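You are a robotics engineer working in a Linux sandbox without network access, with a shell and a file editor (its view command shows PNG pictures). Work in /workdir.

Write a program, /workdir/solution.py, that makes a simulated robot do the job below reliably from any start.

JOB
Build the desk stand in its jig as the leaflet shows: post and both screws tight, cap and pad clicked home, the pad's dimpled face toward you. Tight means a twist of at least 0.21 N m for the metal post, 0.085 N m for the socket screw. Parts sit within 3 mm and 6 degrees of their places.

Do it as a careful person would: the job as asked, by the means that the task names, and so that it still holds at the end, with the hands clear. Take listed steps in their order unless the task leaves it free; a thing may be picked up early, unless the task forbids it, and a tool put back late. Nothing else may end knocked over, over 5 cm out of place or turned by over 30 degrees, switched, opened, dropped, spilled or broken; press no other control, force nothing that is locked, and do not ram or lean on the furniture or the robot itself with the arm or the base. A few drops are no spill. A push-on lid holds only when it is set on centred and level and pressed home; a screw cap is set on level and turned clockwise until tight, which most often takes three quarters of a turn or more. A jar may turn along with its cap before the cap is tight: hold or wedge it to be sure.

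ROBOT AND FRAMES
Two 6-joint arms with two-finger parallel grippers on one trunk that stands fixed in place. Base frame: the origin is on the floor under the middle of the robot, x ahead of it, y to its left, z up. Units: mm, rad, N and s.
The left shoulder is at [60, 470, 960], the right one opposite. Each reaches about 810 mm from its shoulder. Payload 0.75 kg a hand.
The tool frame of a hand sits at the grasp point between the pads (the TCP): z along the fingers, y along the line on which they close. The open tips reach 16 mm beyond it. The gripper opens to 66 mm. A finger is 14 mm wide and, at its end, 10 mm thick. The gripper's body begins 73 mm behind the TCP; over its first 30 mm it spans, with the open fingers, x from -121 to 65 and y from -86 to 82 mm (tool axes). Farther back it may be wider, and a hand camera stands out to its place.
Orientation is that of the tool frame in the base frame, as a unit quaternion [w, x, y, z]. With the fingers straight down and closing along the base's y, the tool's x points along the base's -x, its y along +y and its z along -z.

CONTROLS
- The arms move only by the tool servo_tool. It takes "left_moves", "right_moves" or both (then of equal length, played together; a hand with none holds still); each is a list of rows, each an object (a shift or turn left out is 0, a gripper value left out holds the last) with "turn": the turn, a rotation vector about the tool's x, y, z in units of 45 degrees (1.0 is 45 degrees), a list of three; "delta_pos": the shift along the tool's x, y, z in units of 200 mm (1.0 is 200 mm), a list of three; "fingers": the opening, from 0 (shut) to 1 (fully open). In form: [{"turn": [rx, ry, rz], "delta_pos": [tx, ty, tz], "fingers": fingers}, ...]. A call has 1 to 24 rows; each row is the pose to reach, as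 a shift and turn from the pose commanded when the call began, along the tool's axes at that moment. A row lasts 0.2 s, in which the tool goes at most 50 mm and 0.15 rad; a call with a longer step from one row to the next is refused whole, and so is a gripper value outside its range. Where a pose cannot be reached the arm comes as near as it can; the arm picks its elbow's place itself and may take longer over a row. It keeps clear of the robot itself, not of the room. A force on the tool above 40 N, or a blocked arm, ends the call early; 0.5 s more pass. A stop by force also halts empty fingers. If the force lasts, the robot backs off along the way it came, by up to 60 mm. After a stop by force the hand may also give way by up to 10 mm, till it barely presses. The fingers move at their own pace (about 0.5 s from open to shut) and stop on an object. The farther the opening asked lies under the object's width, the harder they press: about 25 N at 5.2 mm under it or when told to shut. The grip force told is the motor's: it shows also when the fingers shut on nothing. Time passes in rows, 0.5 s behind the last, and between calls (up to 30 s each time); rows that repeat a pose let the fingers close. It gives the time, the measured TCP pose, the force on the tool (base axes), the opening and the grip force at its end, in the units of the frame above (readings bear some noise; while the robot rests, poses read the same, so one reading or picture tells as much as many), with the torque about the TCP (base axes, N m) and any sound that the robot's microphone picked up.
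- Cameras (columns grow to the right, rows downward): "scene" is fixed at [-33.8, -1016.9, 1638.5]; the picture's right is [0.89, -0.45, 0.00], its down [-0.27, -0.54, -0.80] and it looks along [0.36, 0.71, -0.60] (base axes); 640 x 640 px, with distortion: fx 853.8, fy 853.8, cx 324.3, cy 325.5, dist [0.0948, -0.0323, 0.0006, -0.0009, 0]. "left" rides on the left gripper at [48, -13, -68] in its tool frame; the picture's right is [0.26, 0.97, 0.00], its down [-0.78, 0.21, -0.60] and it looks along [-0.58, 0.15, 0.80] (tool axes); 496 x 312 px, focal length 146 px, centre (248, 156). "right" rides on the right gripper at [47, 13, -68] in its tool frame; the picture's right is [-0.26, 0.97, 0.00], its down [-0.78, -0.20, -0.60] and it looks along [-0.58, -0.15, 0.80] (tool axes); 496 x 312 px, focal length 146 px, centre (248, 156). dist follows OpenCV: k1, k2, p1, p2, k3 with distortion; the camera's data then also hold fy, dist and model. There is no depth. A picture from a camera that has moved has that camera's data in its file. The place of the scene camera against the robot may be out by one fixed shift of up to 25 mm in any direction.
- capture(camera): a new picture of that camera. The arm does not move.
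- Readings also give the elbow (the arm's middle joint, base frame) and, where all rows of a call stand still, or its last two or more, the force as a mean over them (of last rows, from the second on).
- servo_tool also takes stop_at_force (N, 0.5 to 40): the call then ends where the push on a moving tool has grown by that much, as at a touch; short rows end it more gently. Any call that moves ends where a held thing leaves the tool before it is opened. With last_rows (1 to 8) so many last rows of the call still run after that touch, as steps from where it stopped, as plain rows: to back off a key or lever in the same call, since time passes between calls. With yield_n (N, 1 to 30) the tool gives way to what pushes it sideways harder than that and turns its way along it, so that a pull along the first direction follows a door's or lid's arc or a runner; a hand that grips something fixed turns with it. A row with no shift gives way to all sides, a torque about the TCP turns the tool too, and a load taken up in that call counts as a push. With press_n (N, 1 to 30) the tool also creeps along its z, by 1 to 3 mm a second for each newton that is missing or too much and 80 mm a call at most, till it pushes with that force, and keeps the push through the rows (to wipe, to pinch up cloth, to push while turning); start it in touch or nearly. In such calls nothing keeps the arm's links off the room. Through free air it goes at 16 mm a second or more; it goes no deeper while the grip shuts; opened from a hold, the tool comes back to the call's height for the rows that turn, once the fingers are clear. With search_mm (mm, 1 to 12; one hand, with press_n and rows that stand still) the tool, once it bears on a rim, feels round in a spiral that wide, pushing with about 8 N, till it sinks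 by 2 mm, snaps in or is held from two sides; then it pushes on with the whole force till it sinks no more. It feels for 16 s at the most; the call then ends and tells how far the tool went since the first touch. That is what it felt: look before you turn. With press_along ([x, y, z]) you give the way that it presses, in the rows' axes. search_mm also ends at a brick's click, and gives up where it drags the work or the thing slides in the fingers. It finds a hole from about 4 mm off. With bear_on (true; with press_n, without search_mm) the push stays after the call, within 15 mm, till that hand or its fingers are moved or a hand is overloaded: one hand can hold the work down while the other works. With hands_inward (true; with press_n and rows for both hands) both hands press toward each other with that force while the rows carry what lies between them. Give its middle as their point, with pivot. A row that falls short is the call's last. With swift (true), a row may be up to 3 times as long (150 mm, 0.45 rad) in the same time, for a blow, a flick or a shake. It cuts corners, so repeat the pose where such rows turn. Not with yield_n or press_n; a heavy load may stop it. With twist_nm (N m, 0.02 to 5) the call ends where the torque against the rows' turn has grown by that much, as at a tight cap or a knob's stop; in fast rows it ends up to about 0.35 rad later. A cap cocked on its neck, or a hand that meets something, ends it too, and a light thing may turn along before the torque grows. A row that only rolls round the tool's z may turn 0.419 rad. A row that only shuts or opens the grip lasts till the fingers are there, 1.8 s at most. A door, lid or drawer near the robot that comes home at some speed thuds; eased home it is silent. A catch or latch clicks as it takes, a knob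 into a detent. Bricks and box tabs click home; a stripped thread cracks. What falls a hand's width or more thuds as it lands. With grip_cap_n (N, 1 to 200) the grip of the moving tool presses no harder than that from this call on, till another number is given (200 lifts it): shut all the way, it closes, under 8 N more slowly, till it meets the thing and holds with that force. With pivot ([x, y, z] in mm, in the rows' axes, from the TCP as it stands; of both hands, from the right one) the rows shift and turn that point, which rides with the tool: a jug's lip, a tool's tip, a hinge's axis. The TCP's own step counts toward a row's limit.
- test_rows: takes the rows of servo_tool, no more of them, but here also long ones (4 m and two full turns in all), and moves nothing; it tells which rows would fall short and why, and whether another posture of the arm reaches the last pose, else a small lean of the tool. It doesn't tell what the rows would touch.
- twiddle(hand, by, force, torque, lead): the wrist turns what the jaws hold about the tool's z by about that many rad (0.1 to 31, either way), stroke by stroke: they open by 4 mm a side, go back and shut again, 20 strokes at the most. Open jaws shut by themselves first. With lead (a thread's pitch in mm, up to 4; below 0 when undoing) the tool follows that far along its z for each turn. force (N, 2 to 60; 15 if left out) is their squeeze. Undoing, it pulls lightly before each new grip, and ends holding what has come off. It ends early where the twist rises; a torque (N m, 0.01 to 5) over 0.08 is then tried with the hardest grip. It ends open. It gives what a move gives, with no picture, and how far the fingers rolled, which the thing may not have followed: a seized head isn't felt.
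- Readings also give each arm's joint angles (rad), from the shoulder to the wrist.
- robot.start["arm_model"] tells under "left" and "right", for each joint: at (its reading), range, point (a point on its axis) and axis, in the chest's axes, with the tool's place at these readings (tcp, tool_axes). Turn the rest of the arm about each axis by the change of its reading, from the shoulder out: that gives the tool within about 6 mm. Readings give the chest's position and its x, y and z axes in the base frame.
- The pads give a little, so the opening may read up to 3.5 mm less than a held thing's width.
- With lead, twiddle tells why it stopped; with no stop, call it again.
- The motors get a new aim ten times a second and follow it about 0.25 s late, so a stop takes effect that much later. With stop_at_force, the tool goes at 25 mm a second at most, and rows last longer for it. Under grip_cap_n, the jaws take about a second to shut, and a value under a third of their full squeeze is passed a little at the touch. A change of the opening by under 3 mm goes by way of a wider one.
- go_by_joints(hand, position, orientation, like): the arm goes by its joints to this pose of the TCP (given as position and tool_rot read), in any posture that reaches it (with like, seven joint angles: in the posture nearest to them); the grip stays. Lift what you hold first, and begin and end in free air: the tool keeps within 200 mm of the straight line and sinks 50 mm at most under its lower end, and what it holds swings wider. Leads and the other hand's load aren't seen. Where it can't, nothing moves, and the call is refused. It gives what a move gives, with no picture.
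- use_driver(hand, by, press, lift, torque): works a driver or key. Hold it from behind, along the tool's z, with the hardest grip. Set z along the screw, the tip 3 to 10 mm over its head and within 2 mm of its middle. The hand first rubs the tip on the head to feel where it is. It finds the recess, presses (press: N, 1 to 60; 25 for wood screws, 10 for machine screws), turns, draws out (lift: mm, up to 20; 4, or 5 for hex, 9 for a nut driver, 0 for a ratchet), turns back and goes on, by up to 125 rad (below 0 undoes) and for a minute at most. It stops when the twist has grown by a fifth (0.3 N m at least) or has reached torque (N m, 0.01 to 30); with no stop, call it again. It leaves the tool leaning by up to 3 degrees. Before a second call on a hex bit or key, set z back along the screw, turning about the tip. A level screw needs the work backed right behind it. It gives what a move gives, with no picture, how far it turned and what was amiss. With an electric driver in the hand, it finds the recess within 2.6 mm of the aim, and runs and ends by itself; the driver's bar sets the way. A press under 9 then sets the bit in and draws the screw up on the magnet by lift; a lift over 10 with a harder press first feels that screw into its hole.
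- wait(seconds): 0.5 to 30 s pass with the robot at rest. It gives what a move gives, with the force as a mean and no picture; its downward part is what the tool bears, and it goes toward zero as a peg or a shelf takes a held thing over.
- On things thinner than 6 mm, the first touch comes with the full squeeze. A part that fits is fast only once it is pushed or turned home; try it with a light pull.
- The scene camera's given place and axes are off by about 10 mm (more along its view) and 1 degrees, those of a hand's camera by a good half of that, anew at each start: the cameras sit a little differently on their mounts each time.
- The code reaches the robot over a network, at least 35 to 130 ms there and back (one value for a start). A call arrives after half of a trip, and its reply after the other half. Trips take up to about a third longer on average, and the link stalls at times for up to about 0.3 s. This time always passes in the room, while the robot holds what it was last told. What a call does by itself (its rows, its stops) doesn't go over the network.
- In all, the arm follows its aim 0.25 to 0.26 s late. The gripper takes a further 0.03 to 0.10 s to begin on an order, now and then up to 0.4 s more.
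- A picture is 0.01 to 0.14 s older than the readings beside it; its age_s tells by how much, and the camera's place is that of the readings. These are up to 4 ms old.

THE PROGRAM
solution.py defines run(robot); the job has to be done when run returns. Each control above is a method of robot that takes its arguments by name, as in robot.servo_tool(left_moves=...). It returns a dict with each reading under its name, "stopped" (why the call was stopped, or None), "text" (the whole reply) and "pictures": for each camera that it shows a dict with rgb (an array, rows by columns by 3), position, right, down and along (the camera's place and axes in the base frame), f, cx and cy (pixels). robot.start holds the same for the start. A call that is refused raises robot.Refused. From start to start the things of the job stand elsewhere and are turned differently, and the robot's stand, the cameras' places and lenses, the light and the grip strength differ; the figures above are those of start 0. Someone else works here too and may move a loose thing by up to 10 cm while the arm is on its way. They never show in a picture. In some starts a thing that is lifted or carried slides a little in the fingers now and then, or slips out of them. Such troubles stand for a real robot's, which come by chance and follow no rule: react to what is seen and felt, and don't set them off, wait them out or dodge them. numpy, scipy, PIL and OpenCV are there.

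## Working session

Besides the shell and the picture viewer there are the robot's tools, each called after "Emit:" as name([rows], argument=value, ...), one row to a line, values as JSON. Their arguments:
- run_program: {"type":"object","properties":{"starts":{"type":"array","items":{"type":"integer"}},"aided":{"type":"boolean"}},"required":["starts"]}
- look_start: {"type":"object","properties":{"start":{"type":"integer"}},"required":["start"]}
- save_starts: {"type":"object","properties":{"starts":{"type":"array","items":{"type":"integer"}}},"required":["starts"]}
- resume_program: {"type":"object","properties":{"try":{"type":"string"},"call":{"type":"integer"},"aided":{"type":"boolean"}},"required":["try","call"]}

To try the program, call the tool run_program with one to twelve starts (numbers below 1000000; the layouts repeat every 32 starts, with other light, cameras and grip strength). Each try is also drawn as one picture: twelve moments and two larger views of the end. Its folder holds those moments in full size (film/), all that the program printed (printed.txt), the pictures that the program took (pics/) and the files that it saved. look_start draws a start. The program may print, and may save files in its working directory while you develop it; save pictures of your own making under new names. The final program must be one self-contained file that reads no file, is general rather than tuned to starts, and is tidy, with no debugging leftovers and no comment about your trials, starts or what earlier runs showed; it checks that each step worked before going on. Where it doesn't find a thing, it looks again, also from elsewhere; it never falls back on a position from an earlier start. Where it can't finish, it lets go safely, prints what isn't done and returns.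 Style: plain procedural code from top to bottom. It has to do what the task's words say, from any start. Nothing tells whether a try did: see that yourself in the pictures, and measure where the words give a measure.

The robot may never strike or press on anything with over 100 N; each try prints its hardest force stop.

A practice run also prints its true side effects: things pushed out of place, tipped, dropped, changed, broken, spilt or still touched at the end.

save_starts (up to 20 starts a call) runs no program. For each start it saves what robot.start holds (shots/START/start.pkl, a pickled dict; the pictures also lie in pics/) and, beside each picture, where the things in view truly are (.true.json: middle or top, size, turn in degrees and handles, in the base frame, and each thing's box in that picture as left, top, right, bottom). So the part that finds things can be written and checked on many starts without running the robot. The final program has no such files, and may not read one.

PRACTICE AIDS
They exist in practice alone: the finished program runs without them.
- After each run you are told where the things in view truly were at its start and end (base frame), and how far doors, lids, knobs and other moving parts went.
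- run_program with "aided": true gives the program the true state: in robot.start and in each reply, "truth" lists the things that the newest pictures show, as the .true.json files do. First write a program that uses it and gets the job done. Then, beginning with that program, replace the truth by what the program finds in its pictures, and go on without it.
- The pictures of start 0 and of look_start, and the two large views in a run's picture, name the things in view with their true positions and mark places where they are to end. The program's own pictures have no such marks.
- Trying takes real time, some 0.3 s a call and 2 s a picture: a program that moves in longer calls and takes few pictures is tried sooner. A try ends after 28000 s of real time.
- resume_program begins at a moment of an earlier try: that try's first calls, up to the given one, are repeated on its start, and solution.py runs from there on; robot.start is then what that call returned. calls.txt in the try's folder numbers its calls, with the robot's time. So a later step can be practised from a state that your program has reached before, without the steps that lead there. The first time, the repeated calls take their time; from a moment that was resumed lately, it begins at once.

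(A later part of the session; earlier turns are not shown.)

```bash
cd /workdir; cat tracer.py; cat rep.py; cat part.sh tt.sh; cat sol_full.py; cat mp.py; cat tv.py; cat lg.py
```

```text
"""dev only: tracing and checkpoints"""
import os,pickle,cv2,numpy as np,main as M,hooks,dbg,sys,time
from main import *
np.set_printoptions(suppress=True,precision=2,linewidth=220)
VERB={'out':False}
LOG={}
CAP={'end':1e9,'all':2900,'part':520,'troubles':8}
class Enough(BaseException): pass
def n(): return state['robot'].n
def log(*a,end='\n'):
    if 'f' not in LOG: LOG['f']=open('trace.txt','w')
    print(*a,end=end,file=LOG['f'],flush=True)
    if VERB['out']: print(*a,end=end)
def note(*a): log(f"[{n()}]",*a)
def say(*a): print(f"[{n()}]",*a,flush=True); note('##',*a) if not VERB['out'] else None
def f1(v): return '('+' '.join('%.1f'%x for x in v)+')'
last={}
T0=time.time()
def where(hand):
    x=held_by(hand)
    return f1(above_seat(x)) if x in SEATS and SEATS[x][0] in state['built']+['jig'] and np.linalg.norm(above_seat(x)[:2])<20 else ''
def true(name):
    c=[(P,t) for k,P,t in dbg.true_poses(state['robot'].truth or []) if k==kind_of(name)]
    if not c or name not in things: return ''
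    E=pose_of(name); P,t=min(c,key=lambda c:np.linalg.norm(c[0][:3,3]-E[:3,3]))
    return 'est%s err%s tilt %d%s'%(E[:3,3].round().astype(int),f1(E[:3,3]-P[:3,3]),t,'' if kind_of(name) in ROUND else ' yaw %.0f/%.0f'%(yaw_of(E)/DEG,yaw_of(P)/DEG))
def wrap_fn(name):
    def deco(f):
        g=getattr(M,name); setattr(M,name,lambda *a,**k: f(g,*a,**k))
    return deco
@wrap_fn('snapshot')
def _(g,hand):
    last['view']=g(hand); return last['view']
@wrap_fn('track')
def _(g,view,name,least=.25):
    r=g(view,name,least)
    if r and least<1: last.setdefault('sup',{})[name]=r['support']
    if r and least>1: last.setdefault('try',[]).append(r['support'])
    return r
@wrap_fn('track_all')
def _(g,view,name):
    last['sup']={}; s=g(view,name); hand=view['hand']
    t=' '.join(f"{a}:{b:.2f}" for a,b in last['sup'].items() if a==name or b<.25); last['s']=s
    x=held_by(hand)
    if x: T=things[x]['pose']; t+=f" in{f1(T[:3,3])} lean{f1(pose_of(x)[:2,2]/DEG)} {where(hand)}"
    tr=last.pop('try',[])
    if len(tr)==2 and tr[1]>=tr[0]+.05: note('SLID %.2f>%.2f'%tuple(tr),t,true(name))
    else: note('  look',hand[0],t)
    return s
@wrap_fn('order')
def _(g,control,**k):
    if state['reply']['time']>CAP['end']: raise Enough('time')
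    try: r=g(control,**k)
    except BaseException as e:
        note('order',control,repr(e)[:150],state['reply'].get('heard')); raise
    if r['stopped'] or r.get('heard'):
        h=k.get('hand') or ('left' if 'left_moves' in k else 'right')
        note(control,(r['stopped'] or '')[:70],r.get('heard') or '','F',r[h+'_force'],'gap',r[h+'_finger_gap'],where(h))
    return r
@wrap_fn('settle')
def _(g,hand,goal,spot,*a,**k):
    n0=n(); r=g(hand,goal,spot,*a,**k)
    if not VERB['out']: note('  settle',(n()-n0)//3,f1(-miss_of(hand,goal,spot)),'trim',f1(state['trim'][hand]),'stretch %.0f'%stretch(hand,goal))
    return r
@wrap_fn('sink')
def _(g,hand,d):
    r=g(hand,d); log('s%.0f:%.1f'%(d,r),end=' '); return r
@wrap_fn('wiggle')
def _(g,hand,a,b):
    w=where(hand); r=g(hand,a,b); note(w,'wiggle %.1f: %.1f'%(a,r),where(hand)); return r
@wrap_fn('line_up')
def _(g,name,hand,shift):
    w=where(hand); g(name,hand,shift); note(w,'lined',where(hand),'play',f1(state['play']/DEG*10))
@wrap_fn('glide')
def _(g,hand,*a):
    g(hand,*a); note('glide',where(hand))
@wrap_fn('wind_up')
def _(g,hand,torque,*a):
    last['tw']=[]; z=pose_of(hand)[:3,3]; r=g(hand,torque,*a); note('wind_up %.3f'%torque,r,' '.join('%.0f'%(100*x) for x in last.pop('tw')),'d'+f1(pose_of(hand)[:3,3]-z),'gap',gap_of(hand),tru('socke','arm c')); return r
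@wrap_fn('stroke')
def _(g,name,hand):
    p=things[name]; log('ahead %.1f lat %.1f turned %.1f'%(p['ahead'],apply(invert(pose_of('jig')),pose_of(name)[:3,3])[1],p['turned']),end=' '); return g(name,hand)
@wrap_fn('twist_on')
def _(g,*a):
    r=g(*a); last.get('tw',[]).append(r); return r
def tru(*keys): return [(t['name'][:3],[int(c) for c in t['centre']],t['tilt'],int(t['yaw'])) for t in state['robot'].truth or [] if t['name'][:5] in keys and t['centre'][2]>800]
@wrap_fn('roll_to')
def _(g,hand,aim,roll,pace):
    q=roll_of(hand); z=pose_of(hand)[:3,3]; F=state['reply'][hand+'_gripper_force']; r=g(hand,aim,roll,pace)
    if roll>q: note('stroke %.2f gap %.1f F %.0f d%s z %.1f M %.2f'%(roll_of(hand)-q,gap_of(hand),F,f1(pose_of(hand)[:3,3]-z),z[2]-16.5,twist_on(hand)),tru('socke','arm c') or tru('metal'))
    return r
@wrap_fn('plan_carry')
def _(g,name,*a):
    way=g(name,*a); state['width']=way['width']; spot=way['spot']
    note('PLAN',name,way['hand'],'cost %.1f'%way['cost'],'tilt',round(np.arccos(-way['grip'][2,2])/DEG),'w',way['width'],'LYING'*is_lying(pose_of(name)),'' if spot is None else 'relay %s%s'%(spot[:2,3].round(),' lying'*is_lying(spot))); return way
@wrap_fn('backing')
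def _(g,name,pose,views,*a):
    r=g(name,pose,views,*a)
    if 'bk' in last: last['bk'].append(r)
    return r
@wrap_fn('seen_close')
def _(g,name,guesses,*a):
    last['bk']=[]; r=g(name,guesses,*a); note('seen_close',name,r,guesses[0][:3,3].round(),' '.join('%.0f'%(100*x) for x in last.pop('bk')),'LYING'*(r and is_lying(pose_of(name))),true(name)); shot('close_'+name); return r
@wrap_fn('shows_seated')
def _(g,name,*a):
    r=g(name,*a); note('shows_seated',name,r,'%.2f lie%s'%(last['s'],f1(to_twist(invert(seat_of(name))@pose_of(name))/[1,1,1,DEG,DEG,DEG])),true(name)); shot('seated_'+name); return r
@wrap_fn('pin')
def _(g,name,spot,base,*a):
    w=where(things[name]['on']) if things[name]['on'] in HANDS else ''
    g(name,spot,base,*a)
    if base[:3]=='cup' and w: note('touch',w,where(things[name]['on']))
@wrap_fn('feed')
def _(g,hand):
    g(hand); note('feed',where(hand))
@wrap_fn('grasp')
def _(g,name,way):
    state['width']=way['width']; g(name,way); note('grasp',name,way['hand'],'gap',gap_of(way['hand']),'F',state['reply'][way['hand']+'_gripper_force'])
@wrap_fn('approach')
def _(g,name,way):
    r=g(name,way); note('approach',name,r,'%.2f'%last['s'],true(name)); return r
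for fn in ('pick','bring','set_down','let_go','tighten','enter','lower','press_home','find_again','centre','tamp','insert'):
    def f(g,name,*a,fn=fn):
        r=g(name,*a); h=[x for x in HANDS if held_by(x)]
        note(fn,name,'' if r is None else r,(where(h[0])+' gap %.1f'%gap_of(h[0])) if h else '',true(name))
        if fn in('bring','set_down','pick'): shot(fn+'_'+name)
        if fn=='bring': state['way']=a[0]; save(name+'_hover')
        return r
    wrap_fn(fn)(f)
@wrap_fn('make_room')
def _(g,name):
    was=state['dragged']; g(name)
    if state['dragged']!=was: say('DRAGGED for',name,true('pad'),true('rack')); shot('drag')
@wrap_fn('persist')
def _(g,step,*a):
    CAP['end']=min(CAP['all'],state['reply']['time']+CAP['part']*(1.5 if a and a[0] in THREADS else 1))
    if step is M.secure and M.clicks_due()<=0: return
    r=g(step,*a); save(a[0] if a else step.__name__+(state['built'][-1] if step is M.secure else '')); return r
def save(tag):
    pickle.dump(({k:v for k,v in state.items() if k!='robot'},dict(things),n()),open(f'ck_{tag}.pkl','wb')); note('CK',tag,'%.0f %.0f'%(state['reply']['time'],time.time()-T0))
def restore(robot,path):
    s,t,k=pickle.load(open(path,'rb')); state.clear(); state.update(lost={},done=[],dropped=None,dragged=False); state.update(s); things.clear(); things.update(t)
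    state['robot']=hooks.Recorder(robot,k) if not isinstance(robot,hooks.Replay) else robot
def shot(tag,crop=(130,0,370,190)):
    if 'view' in last and not os.environ.get('NOSHOT'): cv2.imwrite(f'o_{n():04d}_{tag}.jpg',dbg.overlay(last['view'],crop=crop,S=3)[...,::-1])
_print=print
def _p(*a,**k):
    note('!!',*a); _print(f'[{n()}]',*a,**k); CAP['troubles']-=1
    if CAP['troubles']<=0: raise Enough('troubles')
def guard(f,*a):
    try: f(*a)
    except Enough as e: note('!! ENOUGH',e); _print('enough',e,n(),len(state['done']))
M.print=_p
"""dev: from rep import *; R=start(RUN,ck) ; replay helpers"""
import sys,os; os.environ['OPENBLAS_NUM_THREADS']='1'; os.environ['NOSHOT']='1'; sys.path.insert(0,'/workdir')
import importlib
if os.environ.get('CODE'): sys.modules['main']=importlib.import_module(os.environ['CODE'])
import main as M, hooks, pickle, numpy as np
from main import *
os.makedirs('/tmp/w',exist_ok=True); os.chdir('/tmp/w')
import tracer as tr, dbg
class Halt(BaseException): pass
def begin_at(RUN,ck):
    path=f'/workdir/runs/{RUN}/ck_{ck}.pkl'
    R=hooks.Replay('/workdir/runs/'+RUN,pickle.load(open(path,'rb'))[2]); tr.restore(R,path); tr.CAP['troubles']=99; return R
def until(RUN,ck,n):
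    R=begin_at(RUN,ck); R.log=[l for l in R.log if l[0]<=n]
    try: M.build([x for x in SEATS if x not in state['built']])
    except hooks.Diverged as e: print('stopped at',R.n)
    return R
def rooms(hand,T,gap,but):
    pts=arm_points(hand,T,gap); out=[]
    for name in list(things):
        if name not in but:
            r=room_round(pts,[x for x in things if x!=name])-ARM_MARGINS; i=r.argmin()
            if r[i]<10: out.append((name,round(float(r[i]),1),apply(invert(T),pts[i]).round().astype(int).tolist()))
    return out
#!/bin/bash
# part.sh RUN PART [all]: trace of one part's step
python - "$@" <<'P' | cut -c1-${W:-175}
import sys,re
run,part=sys.argv[1:3]; L=open(f'/workdir/runs/{run}/trace.txt').read().split('\n'); blocks=[[]]
for l in L:
    blocks[-1].append(l)
    if ' CK ' in l and 'hover' not in l: blocks.append([])
b=next((b for b in blocks if b and f' CK {part} ' in b[-1]),blocks[-1])
for l in b:
    if len(sys.argv)>3 or not re.match(r'\[\d+\]   ',l) and ' CK ' not in l: print(l)
P
#!/bin/bash
# tt.sh RUN FROM TO [all]: trace lines
awk -v a=${2:-0} -v b=${3:-99999} 'match($0,/\[[0-9]+\]/){n=substr($0,RSTART+1,RLENGTH-2)+0} n>=a&&n<=b' runs/$1/trace.txt | if [ -z "$4" ]; then grep -v "^\[[0-9]*\]   \| CK "; else cat; fi | cut -c1-${W:-190}
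import sys,os; os.environ['OPENBLAS_NUM_THREADS']='1'; sys.path.insert(0,'/workdir')
import main as M, hooks
import tracer as tr
def run(robot):
    tr.guard(M.run,hooks.Recorder(robot))
"""dev only: mp.py RUN:N RUN:N ... pictures from several runs"""
import sys,os; os.environ['OPENBLAS_NUM_THREADS']='1'
import hooks,cv2,numpy as np,functools
crop=eval(os.environ.get('C','(170,20,330,150)')); S=int(os.environ.get('S',3)); out=[]
@functools.lru_cache(1)
def caps(run): return [(n,r) for n,name,k,r in hooks.read_log('runs/'+run) if name=='capture']
for a in sys.argv[1:]:
    if ':' in a: run,a=a.split(':'); run=run if '_' in run else os.environ.get('R','039')+'_start'+run
    m,r=min(caps(run),key=lambda c:abs(c[0]-int(a))); p=list(hooks.with_rgb(0,0,r)['pictures'].values())[0]['rgb']
    p=(255*(p/255)**float(os.environ.get('G',.7))).astype(np.uint8)[crop[1]:crop[3],crop[0]:crop[2]]
    p=cv2.resize(p,None,fx=S,fy=S,interpolation=cv2.INTER_CUBIC); cv2.putText(p,run[9:]+':'+str(m),(5,20),0,.7,(255,0,0),2); out.append(p)
    if 'T' in os.environ: print(run,m,[(t['name'][:9],[round(c) for c in t['centre']],t['tilt'],int(t['yaw'])) for t in r.get('truth') or [] if any(k in t['name'] for k in os.environ['T'].split(','))])
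c=min(int(os.environ.get('N',3)),len(out)); out+=[0*out[0]]*(-len(out)%c)
cv2.imwrite('v/a.png',np.vstack([np.hstack(out[i:i+c]) for i in range(0,len(out),c)])[...,::-1])
"""dev: tv.py RUN A B key,key : truth over calls (changes only)"""
import sys,hooks
last=None
for n,name,k,r in hooks.read_log('runs/'+sys.argv[1]):
    if int(sys.argv[2])<=n<=int(sys.argv[3]) and r.get('truth'):
        t=[(t['name'][:5],[round(c) for c in t['centre']],t['tilt'],int(t['yaw'])) for t in r['truth'] if any(k in t['name'] for k in sys.argv[4].split(','))]
        if t!=last and t: print(n,name[:5],t)
        last=t
"""dev only: lg.py RUN FROM TO: readings of the calls"""
import sys,hooks,numpy as np
np.set_printoptions(suppress=True,precision=1,linewidth=200)
for n,name,k,r in hooks.read_log('runs/'+sys.argv[1]):
    if int(sys.argv[2])<=n<=int(sys.argv[3]) and name!='capture':
        h=k.get('hand') or ('left' if 'left_moves' in k else 'right' if 'right_moves' in k else None)
        if h: last=h
        h=h or last
        print(n,name[:5],h[0],len(k.get(h+'_moves',[])),r.get('refused') or (np.array(r[h+'_position']),np.array(r[h+'_joint angles'])[[0,1,3,4,5,6]].round(2).tolist(),r[h+'_finger_gap'],r[h+'_force'],(r['stopped'] or '')[:200]))
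```

```bash
cd /workdir; ./tt.sh 044_start29 900 1200 | tail -70
```

```text
[915] (0.3 1.0 13.1) lined (1.6 5.4 9.5) play (-1.4 -0.0 0.3 1.6 0.3 -0.6)
s6:3.9 s4:0.2 [919] touch (1.3 5.5 5.4) (1.3 5.5 5.2)
[933] (1.3 5.5 5.2) lined (0.3 0.3 8.1) play (-1.3 -0.0 -0.2 1.6 0.1 -0.8)
[934] go_by_joints  pop F [-8.8, -10.2, 2.8] gap 8.8 (0.3 0.3 8.1)
s6:3.4 s4:-0.0 [938]   look r screw1:0.29 in(-5.8 -0.0 26.0) lean(-2.8 -1.0) (0.7 0.7 4.4)
[945] (0.7 0.7 4.4) lined (0.7 -0.1 7.0) play (-1.4 -0.0 0.1 1.5 0.0 -0.4)
s6:1.8 s2:0.3 [950]   look r screw1:0.34 in(-5.9 -0.0 25.9) lean(-3.9 -1.2) (0.9 0.7 4.9)
[954] (0.9 0.7 4.9) lined (1.4 0.3 6.8) play (-1.4 0.2 0.3 1.4 -0.1 -0.1)
s6:1.7 s2:0.2 [959]   look r screw1:0.35 in(-6.1 -0.0 25.5) lean(-3.7 -0.8) (1.2 0.6 5.0)
[990] (1.2 0.6 5.0) lined (-0.7 0.7 7.2) play (-1.1 0.1 0.7 1.1 -0.3 -0.0)
s6:1.8 s2:0.6 [995]   look r screw1:0.35 in(-6.1 -0.1 25.5) lean(-3.1 -0.1) (-2.9 1.5 3.2)
[995] enter screw1 False (-2.9 1.5 3.2) gap 8.7 est[358 -44 907] err(-155.9 -165.0 157.5) tilt 0
[999] bring screw1  (-3.5 -3.8 13.0) gap 8.7 est[358 -50 917] err(-156.0 -170.5 167.0) tilt 0
[1036] (-3.5 -3.8 13.0) lined (-3.6 -4.6 5.8) play (-0.1 0.6 0.0 -0.1 -0.7 0.7)
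s6:0.9 [1038] touch (-3.7 -4.4 5.0) (-3.7 -4.4 5.2)
[1075] (-3.7 -4.4 5.2) lined (-4.5 -5.5 7.3) play (-0.1 0.9 0.0 -0.2 -0.7 0.6)
s6:6.2 [1077] enter screw1 True (-4.5 -5.8 1.1) gap 8.7 est[358 -52 905] err(-156.1 -173.0 155.4) tilt 0
s6:3.7 s4:0.4 [1082] (-4.6 -5.9 -2.9) wiggle 3.5: -0.1 (-4.2 -5.7 -2.8)
[1082] feed (-4.2 -5.7 -2.8)
[1082] insert screw1  (-4.2 -5.7 -2.8) gap 8.7 est[358 -52 901] err(-155.7 -172.8 151.4) tilt 0
[1083] servo_tool  thud F [0.7, 0.8, -0.1] gap 24.0 
[1084] servo_tool  thud F [6.6, 8.7, 0.7] gap 24.0 
[1085] shows_seated screw1 False 0.00 lie(-0.0 0.0 -0.0 0.0 0.0 90.6) est[362 -46 904] err(-152.2 -166.9 154.5) tilt 0
[1087] shows_seated screw1 False 0.23 lie(0.0 0.0 0.0 0.0 0.0 90.3) est[362 -46 904] err(-152.3 -166.5 154.2) tilt 0
[1087] let_go screw1 False  est[362 -46 904] err(-152.3 -166.5 154.2) tilt 0
[1087] !! Trouble: the screw1 is not on its seat
[1088] shows_seated screw1 False 0.25 lie(0.0 0.0 -0.0 0.0 0.0 90.3) est[362 -45 904] err(-152.3 -166.4 154.2) tilt 0
[1090] shows_seated screw1 False 0.23 lie(0.0 0.0 0.0 0.0 0.0 90.3) est[362 -45 904] err(-152.2 -166.2 153.9) tilt 0
[1094] seen_close screw1 False [362. -45. 910.] 27 20  
[1111] seen_close screw1 False [497.  73. 758.] 1 -7 -14 -10 -19 28 20 -4 10 -20 -11 17 9 -11 27  
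[1117] seen_close screw1 False [306. -10. 758.] 6 6 17 14 7 29 30 5 9 8 20 24 23 8 20  
[1121] seen_close screw1 False [294.  62. 758.] 9 16 8 5 22 24 5 14 28 10 6 2 9 -2 23  
[1173] seen_close screw1 False [506. 116. 750.] 70 70 19 6 16 21 19 18 25 24 29 21 22 20 66  
[1177] seen_close screw1 False [516.  58. 756.] 29 29 3 10 23 16 15 21 2 10 5 14 -5 1 22  
[1181] seen_close screw1 False [495.  65. 758.] 31 15 16 12 19 30 16 -2 23 22 5 18 18 13 30  
[1186] seen_close screw1 False [ 368. -380.  758.] 19 15 18 19 13 -2 17 22 -1 16 28 13 19 13 27  
[1191] seen_close screw1 False [296.  67. 760.] 11 4 22 -8 -6 9 13 4 -2 -3 -11 23 -6 -9 11  
[1195] seen_close screw1 False [423. 291. 758.] 27 17 23 -4 15 29 15 6 24 18 2 12 1 22 27  
[1200] seen_close screw1 False [ 559. -161.  758.] 20 5 22 9 -5 15 3 2 18 1 30 28 10 4 24  
```

```bash
cd /workdir; grep -n '!!' runs/044_start42/trace.txt; grep -n ' CK ' runs/044_start42/trace.txt | tail -12 
```

```text
128:[250] !! Trouble: the dome slipped out
685:[1601] !! Trouble: an arm was stopped
773:[1777] !! Trouble: an arm was stopped
775:[1782] !! Trouble: an arm was stopped
781:[1790] !! Trouble: no grip reaches the screw2
864:[1947] !! Trouble: the fingers missed the screw2
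925:[2037] !! Trouble: the fingers missed the screw2
947:[2084] !! Trouble: the fingers missed the screw2
948:[2084] !! ENOUGH troubles
433:[890] CK cup1 1094 1349
446:[920] CK nylon2_hover 1141 1388
462:[962] CK nylon2 1178 1421
479:[984] CK screw1_hover 1224 1455
535:[1142] CK screw1_hover 1361 1618
600:[1319] CK screw1_hover 1513 1787
693:[1631] CK screw1 1843 2239
702:[1653] CK securescrew1 1869 2275
715:[1669] CK holder_hover 1892 2295
734:[1710] CK holder 1936 2349
747:[1732] CK cup2_hover 1965 2373
762:[1767] CK cup2 1996 2411
```

```bash
cd /workdir; ./tt.sh 044_start29 700 916 | tail -50; python tv.py 044_start29 800 1090 "arm,nylon,cup,socket,collar,cap,foot" | cut -c1-330 | head -30
```

```text
[701] approach arm True 0.50 est[ 625 -467  750] err(-6.1 2.5 0.0) tilt 0 yaw 71/71
[707] grasp arm right gap 17.0 F 21.3
[709] pick arm   gap 17.0 est[ 624 -466  775] err(-5.4 1.9 0.4) tilt 0 yaw 71/71
[715] bring arm  (-0.5 1.9 24.7) gap 17.0 est[358 -42 912] err(-7.3 0.7 -0.7) tilt 1 yaw -91/-91
[722] (-0.5 1.9 24.7) lined (0.0 0.1 20.3) play (-0.7 0.4 0.7 0.1 -0.2 -0.6)
s6:3.1 s3:3.7 s2:3.2 [728] enter arm True (1.0 -0.5 10.0) gap 17.0 est[360 -44 898] err(-6.8 -0.6 -0.4) tilt 2 yaw -91/-91
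s6:5.5 s5:1.9 [733] go_by_joints  pop F [-6.3, -10.0, 6.8] gap 17.0 (1.4 -0.4 2.4)
s3:0.5 [734] lower arm True (1.7 -0.9 1.7) gap 17.0 est[361 -45 889] err(-7.2 -1.0 -0.7) tilt 2 yaw -91/-91
[734] insert arm  (1.7 -0.9 1.7) gap 17.0 est[361 -45 889] err(-7.2 -1.0 -0.7) tilt 2 yaw -91/-91
[735] servo_tool  snap F [-1.7, -0.3, 1.8] gap 31.0 
[737] shows_seated arm True 0.50 lie(0.4 -0.5 3.9 0.4 -0.3 0.9) est[359 -44 891] err(-8.0 0.3 1.1) tilt 1 yaw -91/-91
[737] let_go arm True  est[359 -44 891] err(-8.0 0.3 1.1) tilt 1 yaw -91/-91
[737] PLAN cup1 right cost 5.5 tilt 30 w 22  
[741] approach cup1 True 0.52 est[530 -19 766] err(-7.4 2.4 -0.2) tilt 0
[759] grasp cup1 right gap 20.8 F 20.3
[761] pick cup1   gap 20.8 est[530 -19 792] err(-6.9 3.2 0.6) tilt 1
[765] bring cup1  (1.0 0.3 14.3) gap 20.8 est[360 -44 918] err(-7.1 0.3 0.1) tilt 0
[796] (1.0 0.3 14.3) lined (-0.7 -0.1 8.3) play (0.0 -0.3 1.2 -0.3 -1.3 0.1)
s6:3.8 s4:3.4 s3:0.3 [802] insert cup1 4.450751332663003 (0.4 -0.9 0.7) gap 20.8 est[360 -44 904] err(-6.3 0.7 -1.4) tilt 1
[805] shows_seated cup1 True 0.57 lie(0.6 0.4 0.1 -0.8 -0.4 14.7) est[361 -44 903] err(-6.4 0.7 -0.9) tilt 1
[805] let_go cup1 True  est[361 -44 903] err(-6.4 0.7 -0.9) tilt 1
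[805] centre cup1   est[361 -44 903] err(-6.4 0.7 -0.9) tilt 1
[805] PLAN nylon2 right cost 6.9 tilt 36 w 24  
[810] approach nylon2 True 0.65 est[527  23 766] err(-7.8 1.2 -0.1) tilt 0
[816] grasp nylon2 right gap 23.7 F 5.1
[818] pick nylon2   gap 23.7 est[527  22 792] err(-7.1 -0.0 0.9) tilt 0
[824] bring nylon2  (-1.4 2.9 27.3) gap 23.7 est[ 356 -131  929] err(-7.3 -1.0 -0.1) tilt 3
[849] (-1.4 2.9 27.3) lined (-0.8 0.7 20.8) play (-0.3 -0.4 -0.0 0.6 0.3 -0.8)
s6:3.0 s3:0.7 [853] insert nylon2 4.434824708866245 (1.3 -0.8 17.0) gap 23.5 est[ 359 -135  919] err(-6.4 -2.0 6.7) tilt 27
[856] shows_seated nylon2 True 0.54 lie(0.1 0.1 0.9 -0.0 0.0 -120.5) est[ 358 -134  903] err(-7.2 -1.2 -10.2) tilt 27
[857] shows_seated nylon2 True 0.55 lie(0.0 0.2 0.9 -0.0 -0.0 -120.1) est[ 358 -134  903] err(-7.3 -1.2 -9.8) tilt 27
[857] let_go nylon2 True  est[ 358 -134  903] err(-7.3 -1.2 -9.8) tilt 27
[862] seen_close screw1 True [ 328. -362.  750.] 67 67 20 26 22 18 33 33 31 25 22 23 26 34 67  est[ 328 -362  750] err(-186.5 -483.5 -0.0) tilt 0
[862] find_again screw1   est[ 328 -362  750] err(-186.5 -483.5 -0.0) tilt 0
[862] PLAN screw1 right cost 1.6 tilt 0 w 9.6  
[866] approach screw1 True 0.61 est[ 327 -362  750] err(-186.8 -483.0 -0.0) tilt 0
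[881] grasp screw1 right gap 8.8 F 20.9
[883] pick screw1   gap 8.8 est[ 329 -361  776] err(-184.6 -481.7 25.5) tilt 0
[886] SLID 0.29>0.39 nylon2:0.21 screw1:0.32 in(-3.5 -0.0 27.2) lean(-12.9 -3.0) (5.7 1.0 29.5) est[365 -45 933] err(-148.8 -165.6 182.8) tilt 0
[888] bring screw1  (0.3 1.0 13.1) gap 8.8 est[361 -44 916] err(-153.2 -165.4 166.2) tilt 0
[915] (0.3 1.0 13.1) lined (1.6 5.4 9.5) play (-1.4 -0.0 0.3 1.6 0.3 -0.6)
800 wait [('foot ', [360, 3, 784], 0, -67), ('arm c', [366, -15, 892], 3, -88), ('swive', [366, -89, 908], 2, -92), ('nylon', [367, -44, 889], 1, -105), ('brass', [366, -45, 908], 1, -74), ('nylon', [535, 22, 767], 0, -88), ('brass', [538, -64, 769], 0, -88), ('post ', [365, 5, 905], 3, 28), ('socke', [514, 121, 759], 0, -31)]
801 go_by [('foot ', [360, 3, 784], 0, -67), ('arm c', [366, -15, 892], 3, -88), ('swive', [366, -89, 907], 2, -92), ('nylon', [368, -44, 889], 1, -105), ('brass', [366, -45, 908], 1, -74), ('nylon', [535, 22, 767], 0, -88), ('brass', [538, -64, 769], 0, -88), ('post ', [365, 5, 905], 3, 28), ('socke', [514, 121, 759], 0, -31)]
803 servo [('foot ', [359, 3, 784], 0, -67), ('arm c', [366, -15, 892], 3, -88), ('swive', [366, -89, 907], 1, -92), ('nylon', [368, -44, 889], 2, -105), ('brass', [367, -45, 907], 1, -74), ('nylon', [535, 22, 767], 0, -88), ('brass', [538, -64, 769], 0, -88), ('post ', [365, 5, 905], 2, 28), ('socke', [514, 121, 759], 0, -31)]
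817 servo [('foot ', [359, 3, 784], 0, -67), ('arm c', [366, -15, 892], 3, -88), ('swive', [366, -89, 907], 1, -92), ('nylon', [368, -44, 889], 2, -105), ('brass', [367, -45, 907], 1, -74), ('nylon', [534, 22, 792], 0, -88), ('brass', [538, -64, 769], 0, -88), ('post ', [365, 5, 905], 2, 28), ('socke', [514, 121, 759], 0, -31)]
819 servo [('foot ', [359, 3, 784], 0, -67), ('arm c', [366, -15, 892], 3, -88), ('swive', [366, -89, 907], 1, -92), ('nylon', [368, -44, 889], 2, -105), ('brass', [367, -45, 907], 1, -74), ('nylon', [472, -27, 924], 40, -11), ('brass', [538, -64, 769], 0, -88), ('post ', [365, 5, 905], 2, 28), ('socke', [514, 121, 759], 0, -31)
820 servo [('foot ', [359, 3, 784], 0, -67), ('arm c', [366, -15, 892], 3, -88), ('swive', [366, -89, 907], 1, -92), ('nylon', [368, -44, 889], 2, -105), ('brass', [367, -45, 907], 1, -74), ('nylon', [401, -93, 938], 34, 102), ('brass', [538, -64, 769], 0, -88), ('post ', [365, 5, 905], 2, 28), ('socke', [514, 121, 759], 0, -31)
821 servo [('foot ', [359, 3, 784], 0, -67), ('arm c', [366, -15, 892], 3, -88), ('swive', [366, -89, 907], 1, -92), ('nylon', [368, -44, 889], 2, -105), ('brass', [367, -45, 907], 1, -74), ('nylon', [360, -130, 948], 4, 151), ('brass', [538, -64, 769], 0, -88), ('post ', [365, 5, 905], 2, 28), ('socke', [514, 121, 759], 0, -31)
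823 servo [('foot ', [359, 3, 784], 0, -67), ('arm c', [366, -15, 892], 3, -88), ('swive', [366, -89, 907], 1, -92), ('nylon', [368, -44, 889], 2, -105), ('brass', [367, -45, 907], 1, -74), ('nylon', [363, -130, 931], 3, 150), ('brass', [538, -64, 769], 0, -88), ('post ', [365, 5, 905], 2, 28), ('socke', [514, 121, 759], 0, -31)
825 go_by [('foot ', [359, 3, 784], 0, -67), ('arm c', [366, -15, 892], 3, -88), ('swive', [366, -89, 907], 1, -92), ('nylon', [368, -44, 889], 2, -105), ('brass', [367, -45, 907], 1, -74), ('nylon', [363, -132, 939], 3, 149), ('brass', [538, -64, 769], 0, -88), ('post ', [365, 5, 905], 2, 28), ('socke', [514, 121, 759], 0, -31)
826 go_by [('foot ', [359, 3, 784], 0, -67), ('arm c', [366, -15, 892], 3, -88), ('swive', [366, -89, 907], 1, -92), ('nylon', [368, -44, 889], 2, -105), ('brass', [367, -45, 907], 1, -74), ('nylon', [364, -130, 926], 4, 150), ('brass', [538, -64, 769], 0, -88), ('post ', [365, 5, 905], 2, 28), ('socke', [514, 121, 759], 0, -31)
827 wait [('foot ', [359, 3, 784], 0, -67), ('arm c', [366, -15, 892], 2, -88), ('swive', [366, -89, 908], 0, -92), ('nylon', [368, -44, 889], 2, -105), ('brass', [367, -45, 908], 0, -74), ('nylon', [364, -131, 925], 8, 151), ('brass', [538, -64, 769], 0, -88), ('post ', [365, 5, 905], 2, 28), ('socke', [514, 121, 759], 0, -31)]
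828 go_by [('foot ', [359, 3, 784], 0, -67), ('arm c', [366, -15, 892], 3, -88), ('swive', [366, -89, 907], 1, -92), ('nylon', [368, -44, 889], 2, -105), ('brass', [367, -45, 907], 1, -74), ('nylon', [363, -133, 942], 9, 150), ('brass', [538, -64, 769], 0, -88), ('post ', [365, 5, 905], 3, 28), ('socke', [514, 121, 759], 0, -31)
829 go_by [('foot ', [359, 3, 784], 0, -67), ('arm c', [366, -15, 892], 3, -88), ('swive', [366, -89, 907], 1, -92), ('nylon', [368, -44, 889], 2, -105), ('brass', [367, -45, 907], 1, -74), ('nylon', [364, -132, 929], 9, 151), ('brass', [538, -64, 769], 0, -88), ('post ', [365, 5, 905], 3, 28), ('socke', [514, 121, 759], 0, -31)
830 wait [('foot ', [359, 3, 784], 0, -67), ('arm c', [366, -15, 892], 3, -88), ('swive', [366, -89, 907], 1, -92), ('nylon', [368, -44, 889], 2, -105), ('brass', [367, -45, 907], 1, -74), ('nylon', [364, -132, 928], 9, 151), ('brass', [538, -64, 769], 0, -88), ('post ', [365, 5, 905], 3, 28), ('socke', [514, 121, 759], 0, -31)]
832 go_by [('foot ', [359, 3, 784], 0, -67), ('arm c', [366, -15, 892], 3, -88), ('swive', [366, -89, 907], 1, -92), ('nylon', [368, -44, 889], 2, -105), ('brass', [367, -45, 907], 1, -74), ('nylon', [363, -133, 940], 9, 150), ('brass', [538, -64, 769], 0, -88), ('post ', [365, 5, 905], 3, 28), ('socke', [514, 121, 759], 0, -31)
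833 go_by [('foot ', [359, 3, 784], 0, -67), ('arm c', [366, -15, 892], 3, -88), ('swive', [366, -89, 907], 1, -92), ('nylon', [368, -44, 889], 2, -105), ('brass', [367, -45, 907], 1, -74), ('nylon', [363, -131, 928], 8, 151), ('brass', [538, -64, 769], 0, -88), ('post ', [365, 5, 905], 3, 28), ('socke', [514, 121, 759], 0, -31)
834 wait [('foot ', [359, 3, 784], 0, -67), ('arm c', [366, -15, 892], 3, -88), ('swive', [366, -89, 907], 1, -92), ('nylon', [368, -44, 889], 2, -105), ('brass', [367, -45, 907], 1, -74), ('nylon', [363, -131, 927], 8, 151), ('brass', [538, -64, 769], 0, -88), ('post ', [365, 5, 905], 3, 28), ('socke', [514, 121, 759], 0, -31)]
836 go_by [('foot ', [359, 3, 784], 0, -67), ('arm c', [366, -15, 892], 3, -88), ('swive', [366, -89, 907], 1, -92), ('nylon', [368, -44, 889], 2, -105), ('brass', [367, -45, 907], 1, -74), ('nylon', [363, -133, 939], 9, 150), ('brass', [538, -64, 769], 0, -88), ('post ', [365, 5, 905], 3, 28), ('socke', [514, 121, 759], 0, -31)
837 go_by [('foot ', [359, 3, 784], 0, -67), ('arm c', [366, -15, 892], 3, -88), ('swive', [366, -89, 907], 1, -92), ('nylon', [368, -44, 889], 2, -105), ('brass', [367, -45, 907], 1, -74), ('nylon', [363, -131, 927], 9, 151), ('brass', [538, -64, 769], 0, -88), ('post ', [365, 5, 905], 3, 28), ('socke', [514, 121, 759], 0, -31)
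838 wait [('foot ', [359, 3, 784], 0, -67), ('arm c', [366, -15, 892], 3, -88), ('swive', [366, -89, 907], 1, -92), ('nylon', [368, -44, 889], 2, -105), ('brass', [367, -45, 907], 1, -74), ('nylon', [363, -132, 926], 9, 151), ('brass', [538, -64, 769], 0, -88), ('post ', [365, 5, 905], 3, 28), ('socke', [514, 121, 759], 0, -31)]
839 go_by [('foot ', [359, 3, 784], 0, -67), ('arm c', [366, -15, 892], 3, -88), ('swive', [366, -89, 907], 1, -92), ('nylon', [368, -44, 889], 2, -105), ('brass', [367, -45, 907], 1, -74), ('nylon', [363, -133, 939], 9, 150), ('brass', [538, -64, 769], 0, -88), ('post ', [365, 5, 905], 3, 28), ('socke', [514, 121, 759], 0, -31)
840 go_by [('foot ', [359, 3, 784], 0, -67), ('arm c', [366, -15, 892], 3, -88), ('swive', [366, -89, 907], 1, -92), ('nylon', [368, -44, 889], 2, -105), ('brass', [367, -45, 907], 1, -74), ('nylon', [364, -132, 928], 9, 151), ('brass', [538, -64, 769], 0, -88), ('post ', [365, 5, 905], 3, 28), ('socke', [514, 121, 759], 0, -31)
841 wait [('foot ', [359, 3, 784], 0, -67), ('arm c', [366, -15, 892], 3, -88), ('swive', [366, -89, 907], 1, -92), ('nylon', [368, -44, 889], 2, -105), ('brass', [367, -45, 907], 1, -74), ('nylon', [364, -132, 926], 9, 151), ('brass', [538, -64, 769], 0, -88), ('post ', [365, 5, 905], 3, 28), ('socke', [514, 121, 759], 0, -31)]
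843 go_by [('foot ', [359, 3, 784], 0, -67), ('arm c', [366, -15, 892], 3, -88), ('swive', [366, -89, 907], 1, -92), ('nylon', [368, -44, 889], 2, -105), ('brass', [367, -45, 907], 1, -74), ('nylon', [363, -133, 939], 10, 150), ('brass', [538, -64, 769], 0, -88), ('post ', [365, 5, 905], 3, 28), ('socke', [514, 121, 759], 0, -31
844 go_by [('foot ', [359, 3, 784], 0, -67), ('arm c', [366, -15, 892], 3, -88), ('swive', [366, -89, 907], 1, -92), ('nylon', [368, -44, 889], 2, -105), ('brass', [367, -45, 907], 1, -74), ('nylon', [363, -131, 927], 9, 151), ('brass', [538, -64, 769], 0, -88), ('post ', [365, 5, 905], 3, 28), ('socke', [514, 121, 759], 0, -31)
845 wait [('foot ', [359, 3, 784], 0, -67), ('arm c', [366, -15, 892], 3, -88), ('swive', [366, -89, 907], 1, -92), ('nylon', [368, -44, 889], 2, -105), ('brass', [367, -45, 907], 1, -74), ('nylon', [363, -131, 926], 9, 151), ('brass', [538, -64, 769], 0, -88), ('post ', [365, 5, 905], 3, 28), ('socke', [514, 121, 759], 0, -31)]
846 go_by [('foot ', [359, 3, 784], 0, -67), ('arm c', [366, -15, 892], 3, -88), ('swive', [366, -89, 907], 1, -92), ('nylon', [368, -44, 889], 2, -105), ('brass', [367, -45, 907], 1, -74), ('nylon', [363, -133, 938], 10, 150), ('brass', [538, -64, 769], 0, -88), ('post ', [365, 5, 905], 3, 28), ('socke', [514, 121, 759], 0, -31
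847 go_by [('foot ', [359, 3, 784], 0, -67), ('arm c', [366, -15, 892], 3, -88), ('swive', [366, -89, 907], 1, -92), ('nylon', [368, -44, 889], 2, -105), ('brass', [367, -45, 907], 1, -74), ('nylon', [363, -131, 927], 9, 151), ('brass', [538, -64, 769], 0, -88), ('post ', [365, 5, 905], 3, 28), ('socke', [514, 121, 759], 0, -31)
848 wait [('foot ', [359, 3, 784], 0, -67), ('arm c', [366, -15, 892], 2, -88), ('swive', [366, -89, 907], 1, -92), ('nylon', [368, -44, 889], 2, -105), ('brass', [367, -45, 907], 1, -74), ('nylon', [364, -132, 925], 9, 151), ('brass', [538, -64, 769], 0, -88), ('post ', [365, 5, 905], 2, 28), ('socke', [514, 121, 759], 0, -31)]
850 go_by [('foot ', [359, 3, 784], 0, -67), ('arm c', [366, -15, 892], 2, -88), ('swive', [366, -89, 907], 1, -92), ('nylon', [368, -44, 889], 2, -105), ('brass', [367, -45, 907], 1, -74), ('nylon', [364, -133, 922], 26, 155), ('brass', [538, -64, 769], 0, -88), ('post ', [365, 5, 905], 2, 28), ('socke', [514, 121, 759], 0, -31
```

```bash
cd /workdir; python tv.py 044_start29 0 740 "foot" | cut -c1-130 | awk 'NR%1==0' | head -60 | tail -48; ./part.sh 044_start29 post | tail -32
```

```text
89 go_by [('foot ', [358, 3, 804], 1, -76)]
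90 go_by [('foot ', [359, 2, 795], 1, -76)]
91 wait [('foot ', [359, 2, 794], 1, -76)]
93 go_by [('foot ', [358, 3, 804], 1, -76)]
94 go_by [('foot ', [361, 2, 794], 1, -77)]
95 wait [('foot ', [360, 2, 793], 1, -77)]
97 go_by [('foot ', [357, 3, 803], 1, -76)]
98 go_by [('foot ', [359, 2, 793], 1, -76)]
99 wait [('foot ', [359, 3, 793], 1, -76)]
101 go_by [('foot ', [359, 3, 790], 1, -76)]
104 wait [('foot ', [359, 3, 789], 1, -76)]
105 servo [('foot ', [359, 3, 789], 2, -78)]
106 servo [('foot ', [360, 3, 788], 3, -79)]
107 go_by [('foot ', [360, 3, 788], 3, -78)]
110 go_by [('foot ', [358, -2, 808], 2, -77)]
111 go_by [('foot ', [359, 3, 792], 1, -77)]
112 wait [('foot ', [359, 4, 791], 1, -77)]
113 go_by [('foot ', [357, 2, 804], 1, -77)]
114 go_by [('foot ', [360, 2, 794], 1, -77)]
115 wait [('foot ', [359, 2, 792], 1, -78)]
117 go_by [('foot ', [357, 3, 804], 1, -77)]
118 go_by [('foot ', [360, 3, 793], 1, -78)]
119 wait [('foot ', [359, 4, 792], 1, -77)]
120 go_by [('foot ', [357, 3, 804], 1, -77)]
121 go_by [('foot ', [359, 3, 794], 1, -77)]
122 wait [('foot ', [359, 3, 793], 1, -77)]
123 go_by [('foot ', [357, 3, 803], 2, -77)]
124 go_by [('foot ', [359, 3, 793], 1, -77)]
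125 wait [('foot ', [359, 3, 792], 1, -77)]
127 go_by [('foot ', [356, 3, 803], 1, -77)]
128 go_by [('foot ', [359, 3, 792], 1, -77)]
131 go_by [('foot ', [356, 3, 803], 1, -77)]
132 go_by [('foot ', [359, 3, 793], 1, -77)]
133 wait [('foot ', [359, 3, 792], 1, -77)]
135 go_by [('foot ', [358, 3, 790], 1, -77)]
137 go_by [('foot ', [359, 3, 789], 1, -78)]
139 servo [('foot ', [359, 3, 788], 3, -80)]
142 servo [('foot ', [360, 3, 786], 2, -67)]
145 go_by [('foot ', [360, 3, 785], 2, -68)]
147 servo [('foot ', [360, 3, 784], 0, -68)]
185 go_by [('foot ', [359, 3, 784], 0, -68)]
187 go_by [('foot ', [360, 2, 784], 0, -68)]
190 go_by [('foot ', [360, 3, 784], 0, -68)]
191 wait [('foot ', [359, 3, 784], 0, -67)]
196 servo [('foot ', [360, 3, 784], 0, -67)]
197 servo [('foot ', [359, 3, 784], 0, -67)]
239 go_by [('foot ', [360, 3, 784], 0, -67)]
242 go_by [('foot ', [359, 3, 784], 0, -67)]
[319] PLAN post left cost 0.6 tilt 6 w 32  
[323] approach post True 0.46 est[524 268 750] err(-10.2 1.1 -0.0) tilt 0
[329] grasp post left gap 31.0 F 20.6
[331] pick post   gap 31.0 est[524 269 775] err(-9.7 1.5 0.0) tilt 0
[335] bring post  (1.8 -1.7 19.1) gap 31.0 est[357   5 818] err(-7.8 1.0 -0.6) tilt 1
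[366] (1.8 -1.7 19.1) lined (0.2 -2.1 14.4) play (0.3 0.4 0.1 0.1 0.1 0.4)
s6:4.6 s5:5.0 [370] enter post True (-0.9 1.3 4.8) gap 31.0 est[355   8 804] err(-9.3 2.9 -1.0) tilt 1
s6:3.5 s4:1.5 [374] lower post True (-0.4 1.5 -0.3) gap 31.0 est[355   8 799] err(-9.9 3.1 -1.0) tilt 0
[374] insert post  (-0.4 1.5 -0.3) gap 31.0 est[355   8 799] err(-9.9 3.1 -1.0) tilt 0
[377] shows_seated post True 0.52 lie(0.1 0.1 0.0 0.0 0.1 44.8) est[356   6 799] err(-9.3 1.5 -0.8) tilt 0
[377] let_go post True  est[356   6 799] err(-9.3 1.5 -0.8) tilt 0
ahead 1.5 lat -0.5 turned 0.0 [390] stroke 4.89 gap 30.6 F 21 d(-1.1 -0.9 -1.2) z 859.2 M 0.05 [('met', [364, 5, 854], 0, -160)]
ahead 1.2 lat -0.6 turned 4.9 [403] stroke 4.90 gap 31.1 F 21 d(-0.5 -0.5 -1.5) z 858.2 M 0.04 [('met', [365, 5, 853], 0, -81)]
ahead 1.0 lat -0.5 turned 9.8 [413] stroke 4.89 gap 30.9 F 21 d(-0.4 -0.9 -1.1) z 858.0 M 0.02 [('met', [365, 4, 852], 0, -1)]
ahead 0.8 lat -0.4 turned 14.7 [423] stroke 4.89 gap 31.1 F 21 d(-0.8 -0.2 -0.8) z 857.0 M 0.09 [('met', [365, 5, 852], 0, 78)]
ahead 0.6 lat -0.3 turned 19.6 [432] stroke 2.41 gap 30.7 F 21 d(0.1 -0.7 -0.5) z 857.7 M 0.03 [('met', [365, 4, 851], 0, -59)]
[433] stroke 0.79 gap 30.7 F 21 d(0.3 0.5 -0.5) z 857.3 M 0.06 [('met', [365, 4, 851], 0, -105)]
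[434] stroke 0.79 gap 30.7 F 21 d(0.0 0.1 0.0) z 856.8 M 0.02 [('met', [365, 4, 851], 0, -150)]
[435] stroke 0.80 gap 30.7 F 22 d(0.1 0.2 -0.1) z 856.8 M 0.02 [('met', [365, 4, 851], 0, 164)]
[436] stroke 0.12 gap 30.7 F 21 d(0.1 -0.1 -0.0) z 856.7 M 0.06 [('met', [365, 4, 851], 0, 158)]
ahead 0.7 lat -0.3 turned 24.5 [445] stroke 0.77 gap 31.1 F 21 d(0.8 -0.4 -0.2) z 857.3 M 0.21 [('met', [365, 4, 850], 0, 114)]
[450] wind_up 0.290 True 32 38 28 32 d(-0.6 -0.5 0.1) gap 30.7 []
[454] tighten post   est[356   7 794] err(-9.0 2.5 -0.8) tilt 0
```

```bash
cd /workdir; ./part.sh 044_start29 foot all | tail -60; python tv.py 044_start29 0 90 "foot" | cut -c1-130 | head -14; ls runs/044_start29/o_0[01]*
```

```text
[61] PLAN foot left cost 1.8 tilt 12 w 15.6  
[63]   look l foot:0.59
[65]   look l foot:0.58
[65] approach foot True 0.58 est[338 168 750] err(-10.1 2.0 -0.0) tilt 0 yaw 89/102
[67]   look l board:0.06 foot:0.55
[73]   settle 2 (-0.1 -0.1 -0.4) trim (-1.8 1.0 -0.7) stretch 425
[74] grasp foot left gap 14.8 F 20.9
[76]   look l foot:0.64 in(-1.7 -0.0 32.2) lean(-0.1 0.6) 
[76] pick foot   gap 14.8 est[339 167 775] err(-9.5 1.7 -0.1) tilt 0 yaw 88/102
[79]   look l foot:0.71 in(-1.8 -0.1 32.4) lean(0.2 0.3) (-3.5 -2.5 27.8)
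[81]   look l foot:0.68 in(-1.9 -0.1 32.6) lean(-0.0 0.2) (-0.5 -1.4 11.5)
[81] bring foot  (-0.5 -1.4 11.5) gap 14.9 est[355   5 770] err(-8.7 -0.0 0.6) tilt 1 yaw -90/-76
[81] CK foot_hover 164 259
[87]   settle 2 (-1.0 -0.8 0.1) trim (0.1 0.5 1.7) stretch 550
[88]   look l foot:0.70 in(-1.9 -0.1 32.6) lean(0.0 0.3) (-1.0 -3.9 9.0)
[91]   settle 1 (-0.1 0.1 1.2) trim (0.2 0.5 0.8) stretch 550
[92]   look l foot:0.70 in(-2.0 -0.1 32.7) lean(0.2 0.3) (-0.2 -2.8 9.5)
[95]   settle 1 (0.5 -0.1 -0.4) trim (-0.1 0.6 1.0) stretch 550
[96]   look l foot:0.67 in(-2.0 -0.1 32.7) lean(-0.0 0.2) (0.9 -2.9 8.2)
[99]   settle 1 (0.1 0.3 -0.4) trim (-0.2 0.4 1.2) stretch 549
[100]   look l foot:0.66 in(-2.1 -0.1 32.8) lean(-0.1 0.1) (0.4 -2.4 7.9)
[100] (-0.5 -1.4 11.5) lined (0.4 -2.4 7.9) play (0.3 -0.0 0.2 0.3 0.3 0.3)
s6:2.5 s3:0.8 [105] (0.7 -0.3 4.5) wiggle 4.2: 1.0 (0.1 -1.0 3.5)
[106] (0.1 -1.0 3.5) wiggle 7.0: 1.3 (1.3 -0.7 2.2)
s3:0.1 [109]   look l foot:0.66 in(-3.5 -0.3 32.5) lean(3.3 0.9) (-0.4 -2.7 2.2)
[115]   settle 2 (-0.2 -0.8 -0.1) trim (-0.0 0.2 2.4) stretch 548
[116]   look l foot:0.70 in(-3.6 -0.3 32.5) lean(0.1 0.4) (-0.0 -3.2 6.8)
[125]   settle 3 (-0.2 0.2 0.7) trim (-0.6 -0.1 0.9) stretch 548
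[126]   look l foot:0.67 in(-3.6 -0.3 32.6) lean(0.1 0.2) (-0.1 -2.1 7.2)
[129]   settle 1 (0.4 -0.4 -0.5) trim (-0.8 0.1 1.2) stretch 548
[130]   look l foot:0.67 in(-3.6 -0.2 32.6) lean(-0.1 0.3) (0.4 -2.7 6.5)
[133]   settle 1 (-0.4 -0.2 -0.2) trim (-0.6 0.2 1.3) stretch 548
[134]   look l foot:0.69 in(-3.7 -0.2 32.6) lean(-0.0 0.3) (-0.3 -2.5 6.4)
[134] (-0.4 -2.7 2.2) lined (-0.3 -2.5 6.4) play (0.3 -0.0 -0.1 0.2 0.4 0.2)
s6:1.6 s2:0.7 [139] (0.3 -0.9 4.1) wiggle 4.2: 1.9 (0.5 -0.6 2.2)
s3:0.1 [142] (0.6 -0.7 2.1) wiggle 7.0: 1.8 (1.8 0.5 0.3)
[142] enter foot True (1.8 0.5 0.3) gap 14.9 est[357   7 758] err(-8.1 1.7 0.4) tilt 2 yaw -90/-67
s5:0.3 s2:0.2 [146] lower foot True (2.1 0.7 -0.2) gap 14.9 est[358   7 758] err(-7.8 2.0 -0.2) tilt 2 yaw -91/-68
[146] insert foot  (2.1 0.7 -0.2) gap 14.9 est[358   7 758] err(-7.8 2.0 -0.2) tilt 2 yaw -91/-68
[149]   look l foot:0.61
[149] shows_seated foot True 0.61 lie(0.5 0.2 -0.5 -0.4 -0.0 -1.0) est[356   6 758] err(-9.7 0.8 -0.4) tilt 0 yaw -91/-68
[149] let_go foot True  est[356   6 758] err(-9.7 0.8 -0.4) tilt 0 yaw -91/-68
[149] CK foot 237 339
0 start [('foot ', [354, 167, 776], 0, 102)]
75 servo [('foot ', [354, 167, 801], 0, 102)]
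77 servo [('foot ', [354, 70, 816], 9, -2)]
78 servo [('foot ', [355, 3, 812], 1, -76)]
80 servo [('foot ', [358, 4, 796], 1, -76)]
82 go_by [('foot ', [355, 3, 802], 1, -76)]
83 go_by [('foot ', [358, 3, 792], 1, -76)]
84 wait [('foot ', [357, 3, 790], 1, -77)]
85 go_by [('foot ', [356, 2, 805], 1, -76)]
86 go_by [('foot ', [359, 1, 795], 1, -76)]
87 wait [('foot ', [358, 1, 794], 1, -76)]
88 captu [('foot ', [358, 2, 793], 1, -76)]
89 go_by [('foot ', [358, 3, 804], 1, -76)]
90 go_by [('foot ', [359, 2, 795], 1, -76)]
runs/044_start29/o_0056_close_screw1.jpg
runs/044_start29/o_0061_close_screw2.jpg
runs/044_start29/o_0076_pick_foot.jpg
runs/044_start29/o_0081_bring_foot.jpg
runs/044_start29/o_0149_seated_foot.jpg
runs/044_start29/o_0165_pick_weight1.jpg
runs/044_start29/o_0171_bring_weight1.jpg
runs/044_start29/o_0198_seated_weight1.jpg
```

```bash
cd /workdir; R=044 G=.6 C="(90,0,410,220)" S=2 N=3 python mp.py 29:63 29:65 29:76 29:81 29:100 29:149
```

```text
(no output)
```

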